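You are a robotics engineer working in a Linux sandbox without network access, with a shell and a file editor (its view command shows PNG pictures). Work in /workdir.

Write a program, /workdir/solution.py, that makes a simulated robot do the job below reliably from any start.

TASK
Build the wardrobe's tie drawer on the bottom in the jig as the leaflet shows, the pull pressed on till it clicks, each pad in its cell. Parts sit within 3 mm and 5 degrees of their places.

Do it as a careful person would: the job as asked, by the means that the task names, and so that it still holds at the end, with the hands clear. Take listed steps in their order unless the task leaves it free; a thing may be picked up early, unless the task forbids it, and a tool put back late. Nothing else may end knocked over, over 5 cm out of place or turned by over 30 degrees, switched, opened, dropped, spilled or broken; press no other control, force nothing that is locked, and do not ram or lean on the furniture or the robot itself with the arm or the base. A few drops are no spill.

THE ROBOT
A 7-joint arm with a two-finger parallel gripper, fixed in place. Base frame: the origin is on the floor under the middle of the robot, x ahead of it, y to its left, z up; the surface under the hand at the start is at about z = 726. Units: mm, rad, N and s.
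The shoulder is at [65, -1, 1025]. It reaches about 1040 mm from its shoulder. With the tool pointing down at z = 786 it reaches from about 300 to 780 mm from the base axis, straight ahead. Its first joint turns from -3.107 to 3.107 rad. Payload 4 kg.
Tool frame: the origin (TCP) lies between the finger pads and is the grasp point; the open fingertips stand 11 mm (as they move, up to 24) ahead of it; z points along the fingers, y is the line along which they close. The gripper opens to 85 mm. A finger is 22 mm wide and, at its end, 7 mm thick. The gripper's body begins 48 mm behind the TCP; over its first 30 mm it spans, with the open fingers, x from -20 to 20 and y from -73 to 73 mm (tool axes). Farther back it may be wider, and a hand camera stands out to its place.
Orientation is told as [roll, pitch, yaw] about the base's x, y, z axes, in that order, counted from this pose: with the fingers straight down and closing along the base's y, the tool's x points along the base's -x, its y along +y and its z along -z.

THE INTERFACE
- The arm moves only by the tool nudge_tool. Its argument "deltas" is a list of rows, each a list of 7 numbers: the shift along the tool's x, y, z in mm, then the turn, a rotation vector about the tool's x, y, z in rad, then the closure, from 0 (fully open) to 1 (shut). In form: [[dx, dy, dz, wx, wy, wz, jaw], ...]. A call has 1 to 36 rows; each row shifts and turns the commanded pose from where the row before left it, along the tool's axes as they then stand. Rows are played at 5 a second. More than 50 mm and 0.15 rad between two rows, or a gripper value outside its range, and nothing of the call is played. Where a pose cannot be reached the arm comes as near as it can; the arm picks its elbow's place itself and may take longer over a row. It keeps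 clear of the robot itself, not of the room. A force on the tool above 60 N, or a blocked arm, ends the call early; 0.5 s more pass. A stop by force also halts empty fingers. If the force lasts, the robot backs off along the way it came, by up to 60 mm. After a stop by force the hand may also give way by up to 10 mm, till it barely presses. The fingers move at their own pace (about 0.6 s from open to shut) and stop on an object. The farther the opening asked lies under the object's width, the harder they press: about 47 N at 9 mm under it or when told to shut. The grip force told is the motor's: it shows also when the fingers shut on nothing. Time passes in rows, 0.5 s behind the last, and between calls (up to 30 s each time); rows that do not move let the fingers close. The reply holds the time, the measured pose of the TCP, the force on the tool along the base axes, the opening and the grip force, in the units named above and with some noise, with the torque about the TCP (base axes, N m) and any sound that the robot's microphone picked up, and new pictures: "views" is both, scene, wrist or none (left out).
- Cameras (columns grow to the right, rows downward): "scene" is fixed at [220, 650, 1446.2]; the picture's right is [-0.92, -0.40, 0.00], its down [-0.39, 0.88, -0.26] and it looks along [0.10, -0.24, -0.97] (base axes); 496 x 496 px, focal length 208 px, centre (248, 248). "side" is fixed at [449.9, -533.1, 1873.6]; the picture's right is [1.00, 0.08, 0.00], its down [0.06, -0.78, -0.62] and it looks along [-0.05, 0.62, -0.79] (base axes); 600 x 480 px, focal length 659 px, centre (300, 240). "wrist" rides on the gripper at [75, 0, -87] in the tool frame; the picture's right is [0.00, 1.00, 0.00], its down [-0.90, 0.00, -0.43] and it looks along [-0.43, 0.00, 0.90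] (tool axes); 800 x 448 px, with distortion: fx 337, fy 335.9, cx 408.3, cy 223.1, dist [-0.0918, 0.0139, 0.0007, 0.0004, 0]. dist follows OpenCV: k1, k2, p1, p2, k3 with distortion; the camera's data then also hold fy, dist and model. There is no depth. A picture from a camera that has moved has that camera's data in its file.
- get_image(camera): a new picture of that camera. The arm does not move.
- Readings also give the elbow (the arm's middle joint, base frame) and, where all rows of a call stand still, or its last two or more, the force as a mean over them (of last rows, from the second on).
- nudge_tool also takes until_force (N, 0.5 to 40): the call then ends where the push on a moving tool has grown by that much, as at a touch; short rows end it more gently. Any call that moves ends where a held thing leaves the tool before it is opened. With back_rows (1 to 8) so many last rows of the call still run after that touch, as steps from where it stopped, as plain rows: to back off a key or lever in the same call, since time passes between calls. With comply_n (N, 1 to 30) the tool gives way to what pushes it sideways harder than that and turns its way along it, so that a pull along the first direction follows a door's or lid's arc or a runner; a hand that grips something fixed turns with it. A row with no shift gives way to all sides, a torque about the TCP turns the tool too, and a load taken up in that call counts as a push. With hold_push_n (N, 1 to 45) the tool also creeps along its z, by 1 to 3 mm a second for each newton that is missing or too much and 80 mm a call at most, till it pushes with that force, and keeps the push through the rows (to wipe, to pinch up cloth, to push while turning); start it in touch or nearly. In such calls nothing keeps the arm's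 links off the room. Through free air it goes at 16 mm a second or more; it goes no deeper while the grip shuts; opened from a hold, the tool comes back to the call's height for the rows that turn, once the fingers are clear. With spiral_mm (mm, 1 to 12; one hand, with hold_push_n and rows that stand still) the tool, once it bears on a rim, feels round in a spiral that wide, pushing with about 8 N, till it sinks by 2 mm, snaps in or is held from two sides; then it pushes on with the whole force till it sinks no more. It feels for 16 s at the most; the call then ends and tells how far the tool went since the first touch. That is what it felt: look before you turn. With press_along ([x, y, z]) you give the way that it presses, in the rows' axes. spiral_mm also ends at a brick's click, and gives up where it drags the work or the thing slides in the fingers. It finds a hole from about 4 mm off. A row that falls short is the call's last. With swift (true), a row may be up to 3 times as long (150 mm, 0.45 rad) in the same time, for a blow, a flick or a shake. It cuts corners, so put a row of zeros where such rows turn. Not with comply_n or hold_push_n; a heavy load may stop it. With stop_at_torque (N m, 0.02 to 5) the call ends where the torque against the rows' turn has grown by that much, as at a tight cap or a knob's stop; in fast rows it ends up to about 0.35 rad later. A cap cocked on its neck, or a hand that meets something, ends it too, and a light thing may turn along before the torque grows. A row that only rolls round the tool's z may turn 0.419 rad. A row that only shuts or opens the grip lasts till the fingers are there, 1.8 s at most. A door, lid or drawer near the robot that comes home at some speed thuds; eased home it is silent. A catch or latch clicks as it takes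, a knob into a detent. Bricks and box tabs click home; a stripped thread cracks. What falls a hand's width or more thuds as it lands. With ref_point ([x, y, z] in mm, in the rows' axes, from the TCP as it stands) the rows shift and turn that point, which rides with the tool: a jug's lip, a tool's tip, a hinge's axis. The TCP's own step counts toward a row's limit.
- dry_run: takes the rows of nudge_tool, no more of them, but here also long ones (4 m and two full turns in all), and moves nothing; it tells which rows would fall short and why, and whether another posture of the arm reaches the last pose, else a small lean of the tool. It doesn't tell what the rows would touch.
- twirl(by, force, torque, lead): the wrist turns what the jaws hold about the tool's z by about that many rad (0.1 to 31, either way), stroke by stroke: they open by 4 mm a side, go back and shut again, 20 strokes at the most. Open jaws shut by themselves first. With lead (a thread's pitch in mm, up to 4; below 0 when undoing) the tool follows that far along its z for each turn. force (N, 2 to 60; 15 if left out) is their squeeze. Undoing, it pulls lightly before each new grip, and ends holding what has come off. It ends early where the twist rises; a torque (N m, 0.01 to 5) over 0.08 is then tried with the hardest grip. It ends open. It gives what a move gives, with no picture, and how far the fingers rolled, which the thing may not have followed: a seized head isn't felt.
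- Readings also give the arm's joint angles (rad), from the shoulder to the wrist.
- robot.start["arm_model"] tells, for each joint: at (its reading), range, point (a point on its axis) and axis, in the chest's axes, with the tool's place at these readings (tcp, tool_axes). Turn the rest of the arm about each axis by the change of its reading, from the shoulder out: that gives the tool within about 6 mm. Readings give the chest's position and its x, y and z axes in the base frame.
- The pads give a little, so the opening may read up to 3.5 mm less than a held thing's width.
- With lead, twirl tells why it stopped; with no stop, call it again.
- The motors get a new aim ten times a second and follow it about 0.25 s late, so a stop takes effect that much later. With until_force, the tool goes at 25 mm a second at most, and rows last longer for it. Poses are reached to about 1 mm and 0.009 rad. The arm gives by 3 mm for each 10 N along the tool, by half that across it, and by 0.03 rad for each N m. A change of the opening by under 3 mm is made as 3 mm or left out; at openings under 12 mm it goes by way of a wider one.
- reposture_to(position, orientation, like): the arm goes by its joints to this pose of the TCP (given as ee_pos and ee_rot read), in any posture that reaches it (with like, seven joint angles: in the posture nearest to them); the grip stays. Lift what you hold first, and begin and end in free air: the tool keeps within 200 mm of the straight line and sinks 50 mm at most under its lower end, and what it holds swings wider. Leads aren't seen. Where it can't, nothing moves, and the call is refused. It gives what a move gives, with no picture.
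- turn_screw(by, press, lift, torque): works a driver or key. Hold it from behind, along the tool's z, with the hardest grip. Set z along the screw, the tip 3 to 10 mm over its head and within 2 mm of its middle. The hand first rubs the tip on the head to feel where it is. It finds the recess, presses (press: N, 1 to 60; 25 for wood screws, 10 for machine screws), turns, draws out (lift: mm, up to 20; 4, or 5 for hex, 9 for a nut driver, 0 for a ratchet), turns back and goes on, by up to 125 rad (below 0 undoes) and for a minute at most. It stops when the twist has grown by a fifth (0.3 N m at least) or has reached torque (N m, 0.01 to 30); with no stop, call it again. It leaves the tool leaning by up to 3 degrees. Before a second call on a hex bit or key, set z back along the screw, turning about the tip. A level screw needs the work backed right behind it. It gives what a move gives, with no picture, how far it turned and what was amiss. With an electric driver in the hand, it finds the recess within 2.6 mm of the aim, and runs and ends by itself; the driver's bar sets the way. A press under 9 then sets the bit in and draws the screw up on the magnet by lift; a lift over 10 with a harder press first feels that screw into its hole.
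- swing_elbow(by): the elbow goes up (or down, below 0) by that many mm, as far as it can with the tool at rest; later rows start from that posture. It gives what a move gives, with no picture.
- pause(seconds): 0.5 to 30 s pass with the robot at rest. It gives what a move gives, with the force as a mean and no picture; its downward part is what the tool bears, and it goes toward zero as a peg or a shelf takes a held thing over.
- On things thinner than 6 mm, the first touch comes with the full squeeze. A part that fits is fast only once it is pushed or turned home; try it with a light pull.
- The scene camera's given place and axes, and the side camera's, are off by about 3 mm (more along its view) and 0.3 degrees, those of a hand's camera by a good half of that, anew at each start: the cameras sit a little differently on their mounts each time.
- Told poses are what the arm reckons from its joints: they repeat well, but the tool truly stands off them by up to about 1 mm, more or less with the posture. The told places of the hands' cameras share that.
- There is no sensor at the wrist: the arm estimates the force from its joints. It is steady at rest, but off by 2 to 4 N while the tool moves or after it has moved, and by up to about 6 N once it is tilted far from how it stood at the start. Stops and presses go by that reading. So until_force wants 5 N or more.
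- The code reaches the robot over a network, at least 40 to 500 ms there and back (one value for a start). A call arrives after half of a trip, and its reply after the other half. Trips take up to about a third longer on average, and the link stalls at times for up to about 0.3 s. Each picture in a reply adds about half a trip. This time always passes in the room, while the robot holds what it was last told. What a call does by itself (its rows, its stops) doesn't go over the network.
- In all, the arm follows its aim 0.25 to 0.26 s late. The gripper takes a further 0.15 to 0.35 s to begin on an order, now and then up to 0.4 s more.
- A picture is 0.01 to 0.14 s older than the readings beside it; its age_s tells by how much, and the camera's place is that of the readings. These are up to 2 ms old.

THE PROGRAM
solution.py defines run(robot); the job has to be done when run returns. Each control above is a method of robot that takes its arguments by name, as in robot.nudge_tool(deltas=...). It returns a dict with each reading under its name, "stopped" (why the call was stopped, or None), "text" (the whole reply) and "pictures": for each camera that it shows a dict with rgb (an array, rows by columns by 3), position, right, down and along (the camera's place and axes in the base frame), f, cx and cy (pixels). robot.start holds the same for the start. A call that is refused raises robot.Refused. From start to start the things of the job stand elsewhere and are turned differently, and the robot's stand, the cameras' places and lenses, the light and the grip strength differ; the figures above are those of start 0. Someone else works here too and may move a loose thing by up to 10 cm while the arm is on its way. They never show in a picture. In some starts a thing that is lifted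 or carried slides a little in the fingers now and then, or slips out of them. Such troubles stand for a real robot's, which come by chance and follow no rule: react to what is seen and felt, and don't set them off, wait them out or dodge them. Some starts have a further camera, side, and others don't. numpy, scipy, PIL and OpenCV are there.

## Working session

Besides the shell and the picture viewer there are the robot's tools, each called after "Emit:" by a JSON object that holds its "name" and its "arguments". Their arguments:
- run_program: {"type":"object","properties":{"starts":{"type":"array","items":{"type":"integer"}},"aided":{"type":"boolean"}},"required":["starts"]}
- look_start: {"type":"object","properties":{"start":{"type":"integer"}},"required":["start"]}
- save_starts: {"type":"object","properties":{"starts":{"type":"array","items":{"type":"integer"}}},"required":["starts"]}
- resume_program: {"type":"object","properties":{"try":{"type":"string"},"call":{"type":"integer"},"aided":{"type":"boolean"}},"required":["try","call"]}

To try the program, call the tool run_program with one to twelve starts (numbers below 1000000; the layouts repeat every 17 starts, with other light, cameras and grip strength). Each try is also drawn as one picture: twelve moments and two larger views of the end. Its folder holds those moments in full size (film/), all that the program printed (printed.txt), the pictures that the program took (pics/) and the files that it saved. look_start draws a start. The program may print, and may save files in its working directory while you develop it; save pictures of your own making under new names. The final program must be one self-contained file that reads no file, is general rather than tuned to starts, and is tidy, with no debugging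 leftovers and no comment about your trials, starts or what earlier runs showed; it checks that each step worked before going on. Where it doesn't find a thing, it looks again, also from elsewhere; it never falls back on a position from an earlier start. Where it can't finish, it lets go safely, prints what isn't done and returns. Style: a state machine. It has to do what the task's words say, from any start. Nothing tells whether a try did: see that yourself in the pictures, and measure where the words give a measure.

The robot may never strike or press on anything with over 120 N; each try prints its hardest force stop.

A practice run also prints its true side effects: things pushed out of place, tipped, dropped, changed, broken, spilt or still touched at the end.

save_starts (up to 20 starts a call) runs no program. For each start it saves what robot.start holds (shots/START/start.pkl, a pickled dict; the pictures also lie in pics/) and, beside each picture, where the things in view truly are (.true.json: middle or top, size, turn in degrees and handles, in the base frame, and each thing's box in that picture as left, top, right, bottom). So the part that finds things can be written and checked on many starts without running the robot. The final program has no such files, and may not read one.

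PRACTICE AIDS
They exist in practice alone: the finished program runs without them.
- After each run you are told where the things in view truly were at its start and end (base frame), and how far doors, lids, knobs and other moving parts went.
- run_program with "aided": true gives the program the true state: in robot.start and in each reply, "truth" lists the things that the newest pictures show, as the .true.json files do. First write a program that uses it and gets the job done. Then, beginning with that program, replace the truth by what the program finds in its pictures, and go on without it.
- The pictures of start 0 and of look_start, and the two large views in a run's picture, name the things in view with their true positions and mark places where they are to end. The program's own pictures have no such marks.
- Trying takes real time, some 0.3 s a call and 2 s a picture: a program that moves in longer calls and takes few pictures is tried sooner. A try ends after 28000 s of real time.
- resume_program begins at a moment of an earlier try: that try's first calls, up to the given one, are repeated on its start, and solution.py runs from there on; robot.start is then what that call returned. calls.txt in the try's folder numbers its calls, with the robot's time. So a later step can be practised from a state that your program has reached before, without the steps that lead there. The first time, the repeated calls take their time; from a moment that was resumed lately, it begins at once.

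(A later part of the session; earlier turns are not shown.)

```bash
cd /workdir && cat src/e_job.py
```

```text
# ---------------------------------------------------------------- the job

CLEARANCE = 84.0    # things are carried this high, over the drawer and the racks
AISLE = 130.0       # up to this y the hand is clear of the leaflets however it is turned
PATIENCE = 16       # so many troubles with one part end the job
TIME_LIMIT = 3600.0
NUDGE = 1.6         # a pad that lies farther than this from the middle of its cell is drawn there
LOOKOUTS = [(480, 200), (480, -150), (250, 450), (200, -450)]       # base frame
SURVEY = [(-200, 150), (120, 190), (380, 220), (430, -30), (200, -120), (-250, -100), (-450, 60)]
CALIBRATION = [((-140, 30, 190), 0), ((-160, -30, 240), 0), ((-40, 110, 170), -90), ((40, 130, 230), -90),
               ((140, 30, 190), 180), ((160, -30, 240), 180)]
PECKS = [(0, 0, 0), (0, 0.8, -0.8), (0, -0.8, 0.8), (1.5, 0, 0), (-1.5, 0, 0), (0, 1.5, 1.5), (0, -1.5, -1.5)]


class Job:
    """The state machine: each state is a method that returns the next one."""

    def __init__(self, robot):
        self.arm = Arm(robot)
        self.todo, self.built = kit(), []
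        self.grip = None        # the tool in the axes of the part, as chosen
        self.held = None        # the part in the tool's axes, while it is held
        self.seen = None        # the same, as the last picture in the fingers had it
        self.width = 0.0        # how wide it is where it is held
        self.upright = True     # whether it can be put back from that grip
        self.target = None      # where the held part is to go
        self.room = None        # what stands around the part that is to be picked
        self.suspects = []      # places where the part may lie fallen
        self.misses = []        # tool poses in which the fallen part was not got
        self.drags = []         # where it lay when it was drawn, and which way
        self.felt = False       # whether the fingertips have felt the part at home
        self.survey = SURVEY
        self.troubles = self.pecks = self.nudges = 0

    def run(self):
        state = self.find_jig
        while state:
            exhausted = self.troubles >= PATIENCE or self.arm.reply["clock"] > TIME_LIMIT
            if exhausted and state in (self.approach, self.search, self.find_fallen, self.salvage):
                state = self.finish
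            NOTE('##', state.__name__, self.todo and self.part.name)
            try:
                if self.arm.wound and state in (self.approach, self.salvage, self.put_back, self.set_down):
                    self.unwind()
                state = state()
            except (Trouble, self.arm.robot.Refused) as trouble:
                print(f"{self.part.name if self.todo else 'drawer'}: {trouble}")
                NOTE('TROUBLE', trouble)
                self.troubles += 1
                if self.room:
                    state = self.recover
                if not self.todo or self.troubles >= PATIENCE + 3:
                    state = None
        print("Not done: " + ", ".join(part.name for part in self.todo) if self.todo else "The drawer is built.")

    # ------------------------------------------------------------ helpers

    @property
    def part(self):
        return self.todo[0]

    def others(self):
        """The other parts whose places are known."""
        own = self.part.pose.p if self.part.pose else np.inf
        return self.built + [part for part in self.todo[1:] if part.pose and np.linalg.norm(part.pose.p - own) > 8]

    def blocks(self):
        return [part.block for part in self.others()]

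    def passing(self, tool, held):
        """The tool raised, if need be, so that it and what it holds pass over the work."""
        points = np.vstack([hand_points(self.arm.gap)] + ([held(self.part.corners)] if held else []))
        return raised(tool, max(0, CLEARANCE - tool(points)[:, 2].min()))

    def route(self, goal):
        """Waypoints to goal that lead over the work and keep out of the leaflets."""
        start, end = (self.passing(pose, self.held) for pose in (self.arm.aim, goal))
        off = start.inverse @ end
        if np.linalg.norm((goal.p - start.p)[:2]) < 15 and Rotation.from_matrix(off.R).magnitude() < 0.2:
            return [goal]
        aisle = [Frame((pose.p[0], min(pose.p[1], AISLE), pose.p[2]), pose.R) for pose in (start, end)]
        return [start, aisle[0], *self.arm.detour(*aisle), aisle[1], end, goal]

    def look_at(self, point, distance, aside=(0, 0)):
        """A picture from as nearly above the point as the arm and the leaflets allow, or None."""
        yaw = self.arm.easy_yaw(point)
        point = point + spin(yaw) @ [*aside, 0]
        for tilt in np.array([25, 15, 35, 5, 45, -5, 55]) * DEG:
            slant = tilt - 25 * DEG
            tool = viewpoint(point + distance * (UP * np.cos(slant) + heading(yaw) * np.sin(slant)), yaw, tilt)
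            if self.arm.reaches(tool) and Room([]).overlap(tool, 85, 0).max() < -20:
                return self.arm.look(*self.route(tool), gap=85)
        return None

    def unwind(self):
        """Brings the arm back to its plain posture, high over the drawer."""
        arm, point = self.arm, np.array([0, -20, 330])
        arm.move(self.passing(arm.aim, self.held), stride=6)
        arm.move(at_height(arm.aim, point[2]))
        NOTE('UNWIND', arm.reply['joint angles'])
        arm.reposture(tool_frame(point, arm.easy_yaw(point)))

    def overview(self):
        return self.look_at(np.array([0, -30, 0]), 280)

    def seek(self, part):
        """Looks for a standing part where it was last seen, then round the bench from where the last search ended.
        Returns the picture that shows it, or None; then it has noted where something like it lies."""
        self.suspects = [pose.p for pose in (part.pose, part.store) if pose][:1]
        for spot in [tuple(place[:2]) for place in self.suspects] + self.survey:
            if spot in self.survey:
                self.survey = [*self.survey[self.survey.index(spot):], *self.survey[:self.survey.index(spot)]]
            view = self.look_at(np.array([*spot, BENCH]), 290)
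            guesses = [guess for guess in part.search(view) if np.isfinite(ground(guess.p))] if view else []
            for guess in sorted(guesses, key=lambda guess: np.linalg.norm(guess.p[:2] - spot)):
                close = self.look_at(guess.p, 240)
                for again in part.search(close) if close else []:
                    if np.linalg.norm(again.p - guess.p) < 60:
                        pose = part.measure(close, part.grounded(close, again))
                        if pose:
                            part.pose = pose
                            return close
                        if all(np.linalg.norm((again.p - place)[:2]) > 100 for place in self.suspects):
                            self.suspects.append(again.p)
        return None

    def landing(self, held):
        """The handiest way to put the part home as it is held: its cost, placement and fall."""
        part, room, ways = self.part, Room([part.block for part in self.built]), [(np.inf, None, 0)]
        for home in part.alike(part.home):
            tool = home @ held.inverse
            fall = max(0, room.overlap(tool, part.size[1] + 6, 1).max() + 2) if isinstance(part, Pad) else 0
            if self.arm.reaches(tool, self.passing(tool, held)):
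                ways.append((fall / 4 + self.arm.strain(tool), home, fall))
        return min(ways, key=lambda way: way[0])

    def taking(self):
        """The best way to take the fallen part, with its cost."""
        arm, ways = self.arm, []
        for take in self.part.takes():
            way_in = [take.tool.moved([0, 0, -back, 0, 0, 0]) for back in (0, 8, 25, 60)]
            stations = [(tool, take.gap) for tool in way_in] + [(take.tool, take.width)]
            crowding = max(self.room.overlap(tool, gap, 1).max() for tool, gap in stations)
            missed = sum(np.linalg.norm(take.tool((0, 0, -40)) - tool((0, 0, -40))) < 14 for tool in self.misses)
            ways.append((3 * max(0, crowding) + arm.strain(take.tool) / 12 + 8 * missed - take.merit, take, way_in[-1]))
        best = np.inf, None
        for cost, take, above in sorted(ways, key=lambda way: way[0]):
            if cost < best[0] and arm.reaches(take.tool, above, raised(take.tool, 90)):
                cost += 0 if take.upright else self.laying(take.held, take.gap)[0]
                best = min(best, (cost, take), key=lambda way: way[0])
        return best

    def laying(self, held, gap):
        """The handiest way to lay down a part that is held as it fell: its cost and the tool's pose.
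        It is best laid crosswise to the arm, which can then lean to either of its ends."""
        ways = []
        for tool, cost in self.part.layings(held):
            cost += 3 * max(0, self.room.overlap(tool, gap, 0).max() - 2) + self.arm.strain(tool) / 10
            ways.append((cost + 2 * abs(heading(self.arm.easy_yaw(tool.p)) @ (tool @ held).R[:, 0]), tool))
        reached = (way for way in sorted(ways, key=lambda way: way[0]) if self.arm.reaches(way[1], raised(way[1], 90)))
        return next(reached, (np.inf, None))

    def fitted(self, home):
        """Home, shifted as the parts that it joins are shifted from theirs."""
        shifts = np.zeros((2, 3))
        for shift, point in zip(shifts, home([(-self.part.joint, 0, 0), (self.part.joint, 0, 0)])):
            for mate in self.built:
                if mate.block.covers(point, 3):
                    shift += home.R.T @ (mate.pose(mate.home.inverse(point)) - point)
        NOTE('mates', shifts.round(2).tolist())
        return self.offset(home, shifts[:, 0].mean(), *(shifts[:, 1] - self.part.outward))

    def offset(self, pose, along, first, second):
        """Pose shifted lengthwise, and sideways at the part's first and second joint."""
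        return pose @ Frame.level(along, (first + second) / 2, 0, (second - first) / (2 * self.part.joint))

    def holding(self):
        return self.arm.reply["grasp_force"] > 2 and -4 < self.arm.opening - self.width < 2.5

    def let_go(self, gap):
        if self.held is not None:
            self.part.bearing, self.held = (self.arm.tool @ self.held).R[:, 0], None
        self.arm.grip(gap)
        self.arm.go(self.arm.aim.moved([0, 0, -30, 0, 0, 0]), stride=15)

    def study_grip(self, view, rest):
        """Measures how the part sits in the fingers while it still rests on the ground."""
        part = self.part
        fit, shares = part.fit(view, rest, (1, 0.5, 0.1, 0, 0, 0.3), (5, 3, 2))
        NOTE('gripped', fmt(rest.inverse @ fit), shares.round(2))
        rest = fit if shares.min() > 0.5 else rest
        if isinstance(part, Pull) and part.channel_side(view, rest) < 0:
            about = Frame(R=spin(np.pi))
            rest, part.pose, self.grip = rest @ about, part.pose @ about, about @ self.grip
        unroll = [0, 0, 0, -(self.grip @ view.tool.inverse @ rest).R[2, 1], 0, 0]
        self.held, self.seen = (view.tool.inverse @ pose.moved(unroll) for pose in (rest, part.follow(view, rest) or rest))

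    def watch(self, view):
        """Follows the part if it has slid in the fingers; gripped in its middle, it slides straight down."""
        part, before = self.part, view.tool @ self.seen
        now = part.follow(view, before)
        change = before.inverse @ (now or before)
        if abs(change.p[2]) > 1.8 or abs(change.R[2, 0]) > 1.3 * DEG:
            if not part.grip_at and abs(change.R[2, 0]) < 1.3 * DEG:
                change = Frame(change.p * UP)
            NOTE('SLID', fmt(change))
            self.held, self.seen = self.held @ change, self.seen @ change
        off = self.grip @ self.held
        if now is None or abs(off.R[2, 0]) > 8 * DEG or off.p[2] < min(-6, 8 - part.depth):
            raise Trouble("it has slid too far in the fingers")

    def carry(self, tool, **options):
        self.arm.go(*self.route(tool), rest=1, **options)
        if not self.holding():
            raise Trouble("it slipped out of the fingers")

    def touch_top(self, point, yaw, above=16):
        """Feels down with the shut fingertips on to a point, with the hand leaning if it has to."""
        for lean in np.radians((0, 15, 30, 38, 44, 50)):
            R = tool_frame(point, yaw, heading(self.arm.easy_yaw(point) + np.pi / 2) * lean).R
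            tool = Frame(point - R[:, 2] * fingertip(0) + UP * 11 * np.sin(lean), R)
            if self.arm.reaches(tool, self.passing(tool, None)):
                self.arm.go(*self.route(raised(tool, above)), gap=0, rest=2)
                self.arm.lower(tool.p[2] - 5, 6, stride=4)
                return
        raise Trouble("it cannot be reached")

    def drag(self, point, shift, yaw, turn=0.0):
        """Draws a thing along by the fingertips on its top."""
        self.touch_top(point, yaw, max(16, 70 - point[2]))
        down = raised(self.arm.aim, -3)
        self.arm.move(down, Frame(down.p + shift, spin(turn) @ down.R), stride=3, rest=1)
        self.arm.go(raised(self.arm.aim, 30), stride=8)

    def try_again(self, why):
        """Lifts the part out of its joints for another go."""
        self.arm.go(self.passing(self.arm.aim, self.held), stride=6)
        self.pecks += 1
        if self.pecks % len(PECKS) == 0:
            self.troubles += 2
            raise Trouble(why)
        return self.check_grip

    # ------------------------------------------------------------ states: finding things

    def find_jig(self):
        arm = self.arm
        arm.go(at_height(arm.aim, max(arm.aim.p[2], 1090)), gap=85)
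        for x, y in LOOKOUTS:
            arm.reposture(viewpoint((x, y, 1170), np.arctan2(y, x) + np.pi, 15 * DEG))
            jig = find_jig(arm.look())
            if jig:
                arm.work_in(jig)
                return self.calibrate
        print("The jig is nowhere to be seen.")
        return None

    def calibrate(self):
        arm = self.arm
        poses = [viewpoint(eye, yaw * DEG) for eye, yaw in CALIBRATION]
        jig, eye, share = calibrate([arm.look(pose) for pose in poses if arm.reaches(pose)] + [self.overview()], arm.eye)
        NOTE('jig', fmt(arm.work @ jig), fmt(arm.eye.inverse @ eye), share)
        if share < 0.6:
            print("The jig cannot be measured.")
            return None
        arm.work_in(jig)
        arm.eye = eye
        return self.find_back

    def find_back(self):
        """The back may stand loose on the bench, which leaves more room in its rack."""
        front, back = self.todo[2:4]
        view = self.look_at(back.pose.p, 240)
        if not (view and back.measure(view, back.pose)):
            self.seek(back)
            front.trestle = back.trestle
        return self.next_part

    def next_part(self):
        if not self.todo:
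            return self.finish
        self.troubles = self.pecks = self.nudges = 0
        self.room, self.suspects, self.misses, self.drags, self.felt = Room(self.blocks()), [], [], [], False
< truncated lines 284-356 >
...2], 10) and arm.tool.p[2] > tool.p[2] + 3:
            raise Trouble("the fingers met something")
        self.width, self.upright = part.size[1], True
        arm.grip(0)
        arm.move(rest=1, picture=not isinstance(part, Pad))
        if not self.holding():
            raise Trouble("the fingers did not get it")
        rest = arm.tool @ self.grip.inverse
        rest = Frame.level(*rest.p[:2], part.pose.p[2], rest.yaw)
        rest = rest @ Frame(rest.inverse(part.pose.p) * np.abs(rest.R.T @ arm.tool.R[:, 0]).round() * [1, 1, 0])
        self.held = arm.tool.inverse @ rest
        if not isinstance(part, Pad):
            self.study_grip(arm.view(), rest)
        NOTE('held', fmt(self.grip @ self.held))
        arm.go(raised(arm.aim, 24), stride=8)
        return self.lay_pad if isinstance(part, Pad) else self.check_grip

    # ------------------------------------------------------------ states: building

    def check_grip(self):
        """Holds the part over the felt, against which it shows well, and measures how it sits."""
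        arm, part = self.arm, self.part
        home = self.landing(self.held)[1]
        if home is None:
            raise Trouble("it cannot be put home from this grip")
        self.target = self.fitted(home)
        tool = self.passing(home @ self.grip, self.held)
        tool.p[:2] += 25 * heading(yaw_and_lean(tool.R)[0])[:2] - home.p[:2] / 4
        self.carry(tool, picture=True)
        view = arm.view()
        self.watch(view)
        fit, shares = part.fit(view, view.tool @ self.held, (0.1, 0.5, 0, 0, 0, 0.3), (3, 2))
        NOTE('checked', fmt((view.tool @ self.held).inverse @ fit), shares.round(2), fmt(self.grip @ self.held))
        if shares[1] > 0.5:
            self.held = view.tool.inverse @ fit
        arm.go(self.passing(self.target @ self.held.inverse, self.held))
        return self.enter

    def enter(self):
        """Feels the part into its joints. Where it catches it is wiggled, or else lifted for another go."""
        arm, part = self.arm, self.part
        tool = self.offset(self.target, *PECK(self)) @ self.held.inverse
        over = raised(tool, part.entry[0] + 6)
        arm.clicked = False
        arm.go(raised(over, min(18, arm.aim.p[2] - over.p[2])), stride=15)
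        if not arm.lower(over.p[2], 9):
            return self.try_again("it meets the work too early")
        arm.settle(over, self.held(part.foot))
        NOTE('lined', fmt(self.target.inverse @ arm.tool @ self.held @ Frame(part.foot)))
        free, wiggles = arm.give, [1.6, 2.4, 2.0]
        for _ in range(20):
            if arm.aim.p[2] < tool.p[2] + part.entry[1] + 1:
                break
            arm.move(raised(arm.aim, -2))
            while arm.caught(free):
                NOTE('CAUGHT', round(arm.aim.p[2] - tool.p[2], 1), (arm.give - free).round(2))
                if wiggles:
                    arm.wiggle(wiggles.pop(0), 1.2 if abs(arm.give[0] - free[0]) < 2.5 else 0)
                elif part.outward and arm.tool.p[2] < tool.p[2] + part.entry[0] - 4.5:
                    return self.seat        # it is deep in its dovetails, and would lift the sides if it were drawn out
                else:
                    return self.try_again("it does not enter its joints")
        if not self.holding():
            raise Trouble("it slipped out of the fingers")
        return self.press_pull if isinstance(part, Pull) else self.seat

    def seat(self):
        """Pushes the panel down until a firm push takes it no further."""
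        arm, part = self.arm, self.part
        home = (self.target @ self.held.inverse).p[2]
        arm.lower(home, 15, stride=5)
        for _ in range(6):
            if arm.press(28) < 1 or arm.tool.p[2] < home - 2:
                break
        proud = arm.tool.p[2] - home
        NOTE('SEATED', fmt(self.target.inverse @ arm.tool @ self.held))
        if proud > min(part.entry[0] / 2, 10):
            return self.try_again("it does not go home")
        self.let_go(part.gap)
        return self.push_home if abs(proud) > 1.3 else self.inspect

    def push_home(self):
        """Presses on the panel's top near both ends with the fingertips, and feels how high it stands."""
        arm, part = self.arm, self.part
        for force in (30, 45):
            proud = []
            for point in self.target([(-0.72 * part.joint, 0, 0), (0.72 * part.joint, 0, 0)]):
                easy = arm.easy_yaw(point)
                self.touch_top(point, easy + wrap(self.target.yaw + np.pi / 2 - easy, np.pi))
                arm.press(force)
                proud.append(arm.tool.p[2] - fingertip(0) - point[2])
                arm.go(raised(arm.aim, 20), stride=15)
            NOTE('PROUD', np.round(proud, 2))
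            self.felt = np.abs(proud).max() < 1.6
            if self.felt:
                return self.inspect
        part.pose = raised(self.target, np.mean(proud))
        raise Trouble("it does not sit at its height")

    def press_pull(self):
        """Presses the pull till it clicks: in the grip, then harder with the fingertips on its top."""
        arm, part = self.arm, self.part
        arm.lower((self.target @ self.held.inverse).p[2], 8, stride=3)
        arm.press(24)
        NOTE('SEATED', fmt(self.target.inverse @ arm.tool @ self.held), arm.clicked)
        self.let_go(part.gap)
        if not arm.clicked:
            self.touch_top(self.target((0, part.CHANNEL, 0)), yaw_and_lean(arm.aim.R)[0])
            for force in (30, 42, 52, 58):
                if not arm.clicked:
                    arm.press(force)
            part.pose = at_height(self.target, arm.tool.p[2] - fingertip(0))
            arm.go(raised(arm.aim, 30), stride=15)
        if not arm.clicked:
            raise Trouble("it does not click")
        self.felt = True
        return self.inspect

    def lay_pad(self):
        """Lowers the pad into its cell as far as the fingers clear the walls, and lets it go."""
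        arm, part = self.arm, self.part
        _, self.target, fall = self.landing(self.held)
        if self.target is None:
            raise Trouble("it cannot be put home from this grip")
        tool = self.target @ self.held.inverse
        self.carry(raised(tool, 72))
        arm.settle(raised(tool, 72), self.held(part.middle))
        arm.lower(tool.p[2] + fall, 7, stride=5)
        NOTE('fall', round(fall, 1), fmt(self.target.inverse @ arm.tool @ self.held))
        if arm.tool.p[2] > tool.p[2] + fall + 3 or not self.holding():
            self.suspects = [self.target.p]
            raise Trouble("it does not enter its cell")
        self.let_go(part.size[1] + 5)
        return self.inspect

    def inspect(self):
        """Looks whether the part sits in its place, and notes how."""
        part = self.part
        view = self.look_at(part.home.p, 185) if isinstance(part, Pad) else self.overview()
        part.home = min(part.alike(part.home), key=lambda home: abs(wrap(home.yaw - self.target.yaw)))
        for wall in self.built[:4] * (len(self.built) < 6):
            wall.pose = wall.in_place(view) or wall.home
        part.pose = part.in_place(view) or (part.home if self.felt else None)
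        if part.pose is None and isinstance(part, Panel):
            return self.push_home
        if part.pose is None:
            self.suspects = [part.home.p]
            raise Trouble("it is not seen in its place")
        NOTE('SITS', (part.pose.p - part.home.p).round(2), round(wrap(part.pose.yaw - part.home.yaw) / DEG, 1))
        off = part.home.inverse @ part.pose
        if isinstance(part, Pad) and (np.linalg.norm(off.p[:2]) > NUDGE or abs(off.yaw) > 3 * DEG) and self.nudges < 4:
            return self.nudge_pad
        self.built.append(self.todo.pop(0))
        return self.next_part

    def nudge_pad(self):
        """Draws the pad to the middle of its cell with the fingertips on its top."""
        arm, part = self.arm, self.part
        self.nudges += 1
        shift = (part.home.p - part.pose.p) * [1, 1, 0]
        easy = arm.easy_yaw(part.pose.p)
        self.drag(part.pose.p - 6 * unit(shift), 1.1 * shift, easy + wrap(-easy, np.pi), wrap(part.home.yaw - part.pose.yaw))
        return self.inspect

    # ------------------------------------------------------------ states: setting things right

    def recover(self):
        """Decides how to go on after a trouble."""
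        arm, part = self.arm, self.part
        arm.move(rest=1)
        fell_back = False
        if self.held is not None and self.holding():
            if self.troubles < PATIENCE + 2:
                return self.put_back if self.upright else self.set_down
        elif self.held is not None:
            NOTE('DROP', fmt(arm.tool @ self.held))
            place = (arm.tool @ self.held).p
            fell_back = not self.suspects and part.pose.tilt < DEG and np.linalg.norm((part.pose.p - place)[:2]) < 40
            self.suspects = [place]
        self.let_go(max(arm.gap, arm.opening + 6))
        if self.suspects and not fell_back:
            return self.find_fallen
        return self.approach if part.pose else self.search

    def put_back(self):
        """Stands the held part where it came from, to grip it afresh."""
        arm, part = self.arm, self.part
        arm.go(self.passing(arm.aim, self.held), stride=6)
        stores = [part.store, part.store @ Frame(R=spin(np.pi))]
        part.pose = min(stores, key=lambda store: arm.strain(store @ self.held.inverse))
        tool = part.pose @ self.held.inverse
        arm.go(*self.route(raised(tool, 40)))
        arm.lower(tool.p[2] - 12, 8, stride=5)
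        touch = arm.tool.p[2]
        for radius in (2, 3.5) * isinstance(part, Panel):       # it may stand on the comb, beside its slot
            if arm.tool.p[2] > touch - 4:
                arm.wiggle(radius, 2)
                arm.lower(tool.p[2] - 12, 8, stride=5)
        arm.press(12)
        NOTE('PUT', round(touch - tool.p[2], 1), round(arm.tool.p[2] - tool.p[2], 1))
        self.let_go(part.gap)
        if self.suspects:
            return self.find_fallen
        self.suspects = [part.pose.p]
        return self.approach

    def level_pad(self):
        """Feels the top of a pad that fell into a cell. If it is wedged there it is rolled flat."""
        arm, part, pose = self.arm, self.part, self.part.pose
        top = np.array([*pose(part.middle)[:2], part.home.p[2]])
        easy = arm.easy_yaw(top)
        yaw = easy + wrap(-easy, np.pi)
        self.touch_top(top, yaw, 36)
        proud = arm.tool.p[2] - fingertip(0) - top[2]
        NOTE('LEVEL', round(proud, 1), fmt(pose))
        arm.go(raised(arm.aim, 30), stride=8)
        if abs(proud) < 4:
            return self.inspect
        if proud > 0 and (pose.tilt > 75 * DEG or self.troubles > PATIENCE / 3):
            return self.salvage
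        self.suspects, self.troubles = [top], self.troubles + 1
        if proud > 0:
            facing = heading(np.arctan2(pose.R[1, 2], pose.R[0, 2]))
            way = facing * np.copysign(1, facing @ (part.home.p - top) - 8 * np.cos(pose.tilt))
            self.drag(top + proud * UP - 7 * way, 25 * way, yaw)
        return self.find_fallen

    def salvage(self):
        """Takes a fallen part as it lies."""
        arm, part = self.arm, self.part
        self.suspects = [part.pose.p]
        cost, take = self.taking()
        if cost > 15 + 15 * self.nudges:
            return self.draw_clear
        NOTE('SALVAGE', round(cost, 1), take.width, round(take.gap), fmt(part.pose), fmt(take.tool), take.held.p.round())
        self.width, self.upright, self.misses = take.width, take.upright, [*self.misses, take.tool]
        arm.go(*self.route(take.tool.moved([0, 0, -60, 0, 0, 0])), gap=take.gap)
        thin = take.depth < 11 and not take.upright and not isinstance(part, Pad)       # then it feels for the ground
        if not arm.move(take.tool.moved([0, 0, 7 * thin, 0, 0, 0]), stride=6, until_force=7):
            advance = fingertip(take.width) - fingertip(take.gap)
            arm.move(*(arm.aim.moved([0, 0, -back, 0, 0, 0]) for back in (advance + 6, advance + 0.3)))
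        arm.grip(0)
        if arm.opening < (25 if isinstance(part, Pad) else take.width - 4):
            arm.grip(take.gap)
            raise Trouble("the fingers did not get it")
        self.held = Frame(arm.tool.inverse(take.tool.p) * [1, 0, 1]) @ take.held
        arm.move(raised(arm.aim, 36), stride=4)
        if isinstance(part, Pad):
            self.width = max(arm.opening, 25)
        self.carry(self.passing(arm.aim, self.held), stride=12)
        self.suspects, self.misses, self.drags, self.nudges = [], [], [], 0
        return self.put_back if take.upright else self.set_down

    def draw_clear(self):
        """Draws a fallen part away from what is in the fingers' way."""
        part, pose, ways = self.part, self.part.pose, []
        body = np.array(list(product(np.linspace(-0.5, 0.5, 41), (-0.5, 0, 0.5), (0, -0.5, -1)))) * part.size
        failed = [unit(shift) for place, shift in self.drags if np.linalg.norm(place - pose(part.middle)) < 8]
        for length, k in [*product([22], range(8)), (45, 0), (45, 4)]:
            shift = length * heading(pose.yaw + k * np.pi / 4)
            part.pose = Frame(pose.p + shift, pose.R)
            points = np.vstack([pose(body) + share * shift for share in (0.5, 1)])
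            blocked = max(0, (self.room.heights(points, 0) - points[:, 2]).max() - 3)
            tried = sum(unit(shift) @ way > 0.6 for way in failed)
            ways.append((min(self.taking()[0], 200) + 5 * blocked + 200 * tried + length / 10, shift))
        part.pose, shift = pose, min(ways, key=lambda way: way[0])[1]
        NOTE('CLEAR', [round(float(way[0])) for way in ways], shift.round())
        self.drags.append((pose(part.middle), shift))
        self.nudges, self.troubles = self.nudges + 1, self.troubles + 1
        easy = self.arm.easy_yaw(pose.p)
        self.drag(pose(part.middle) + UP * part.extent(UP), shift, easy + wrap(pose.yaw + np.pi / 2 - easy, np.pi))
        return self.find_fallen

    def set_down(self):
        """Lays the part down where it can be taken in a better way."""
        arm, part = self.arm, self.part
        tool = self.laying(self.held, self.width + 16)[1]
        if tool is None:
            raise Trouble("it cannot be laid down from this grip")
        self.carry(raised(tool, 25))
        arm.lower(tool.p[2] - 8, 7, stride=5)
        self.suspects, part.pose = [(tool @ self.held)(part.middle)], None
        self.let_go(self.width + 16)
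        self.troubles += 1
        return self.find_fallen

    def finish(self):
        """Takes the hand clear of the work and looks whether the light walls and dividers still stand."""
        view = self.overview()
        self.todo += [part for part in self.built if isinstance(part, Panel) and not (part.dark or part.in_place(view))]
        return None


def run(robot):
    Job(robot).run()
```

```bash
cd /workdir && sed -n 280,360p src/e_job.py
```

```text
        if not self.todo:
            return self.finish
        self.troubles = self.pecks = self.nudges = 0
        self.room, self.suspects, self.misses, self.drags, self.felt = Room(self.blocks()), [], [], [], False
        return self.approach if self.part.pose and self.part.pose is self.part.store else self.search

    def search(self):
        view = self.seek(self.part)
        if view:
            self.room, self.suspects = Room(self.blocks(), view, self.part.block), []
            return self.approach
        self.suspects.insert(0, np.zeros(3))
        self.troubles += 2
        raise Trouble("it does not stand anywhere")

    def find_fallen(self):
        """Looks from several sides at a place where the part may have fallen."""
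        part, spot = self.part, np.array([*self.suspects.pop(0)[:2], 0.0])
        views = [self.look_at(spot, 300, aside) for aside in ((20, 0), (75, -100), (75, 100), (-50, 0))]
        views = [view for view in views if view]
        NOTE('FALLEN', spot.round())
        poses = part.locate(views, spot, self.others()) if len(views) > 2 else []
        for twin in self.todo * (isinstance(part, Pad) and len(views) > 0):
            sunk = [pose for pose in poses if np.all(np.abs(pose(part.middle) - twin.home(part.middle)) < (14, 14, 24))]
            if twin.size == part.size and (sunk or twin.in_place(views[0])):
                self.todo.insert(0, self.todo.pop(self.todo.index(twin)))
                self.target, twin.pose, self.suspects = twin.home, [*sunk, twin.home][0], []
                self.room = Room(self.blocks())
                return self.level_pad
        if not poses:
            return self.find_fallen if self.suspects else self.search
        pose = min(poses, key=lambda pose: np.linalg.norm((pose.p - spot)[:2]) + 500 * part.stands(pose))
        self.suspects = []
        part.pose = part.grounded(views[0], pose) if part.stands(pose) else pose
        self.room = Room(self.blocks())
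        return self.approach if part.stands(pose) else self.salvage

    # ------------------------------------------------------------ states: picking

    def approach(self):
        """Brings the open hand over the part, for the best grip, and looks whether it is still there."""
        arm, part, ways = self.arm, self.part, []
        for grip in part.grips():
            tool = part.pose @ grip
            if arm.reaches(tool, self.passing(tool, grip.inverse), raised(tool, 60)):
                crowding = max(self.room.overlap(Frame(tool.p + shift, tool.R), part.gap, 1).max()
                               for shift in ((0, 0, 0), (0, 0, 60), (0, -40, 60)))
                ways.append((3 * max(0, crowding) + arm.strain(tool) + self.landing(grip.inverse)[0], grip))
        cost, grip = min(ways, key=lambda way: way[0], default=(np.inf, None))
        NOTE('grips', sorted(round(float(way[0]), 1) for way in ways)[:5], fmt(part.pose))
        if np.isinf(cost):
            return self.draw_nearer
        tool = part.pose @ grip
        pose = part.measure(arm.look(*self.route(raised(tool, 60)), gap=part.gap), part.pose)
        if pose is None:
            self.troubles += 1
            return self.find_fallen if self.suspects else self.search
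        self.suspects = []
        turn = round(wrap(part.pose.yaw - pose.yaw) / (np.pi / 2)) * np.pi / 2
        part.pose, self.grip = pose, Frame(R=spin(turn)) @ grip
        part.store = part.store if isinstance(part, Panel) else pose
        return self.grasp

    def draw_nearer(self):
        """Draws a low part that lies too far off for a good grip towards the robot."""
        part, yaw = self.part, self.arm.easy_yaw(self.part.pose.p)
        if isinstance(part, Panel):
            raise Trouble("it cannot be reached")
        self.troubles += 1
        self.drag(part.pose.p, 40 * heading(yaw), yaw)
        return self.search

    def grasp(self):
        arm, part = self.arm, self.part
        tool = part.pose @ self.grip
        arm.go(raised(tool, part.depth + 8), stride=20)
        if not arm.lower(tool.p[2], 10) and arm.tool.p[2] > tool.p[2] + 3:
            raise Trouble("the fingers met something")
        self.width, self.upright = part.size[1], True
        arm.grip(0)
        arm.move(rest=1, picture=not isinstance(part, Pad))
```

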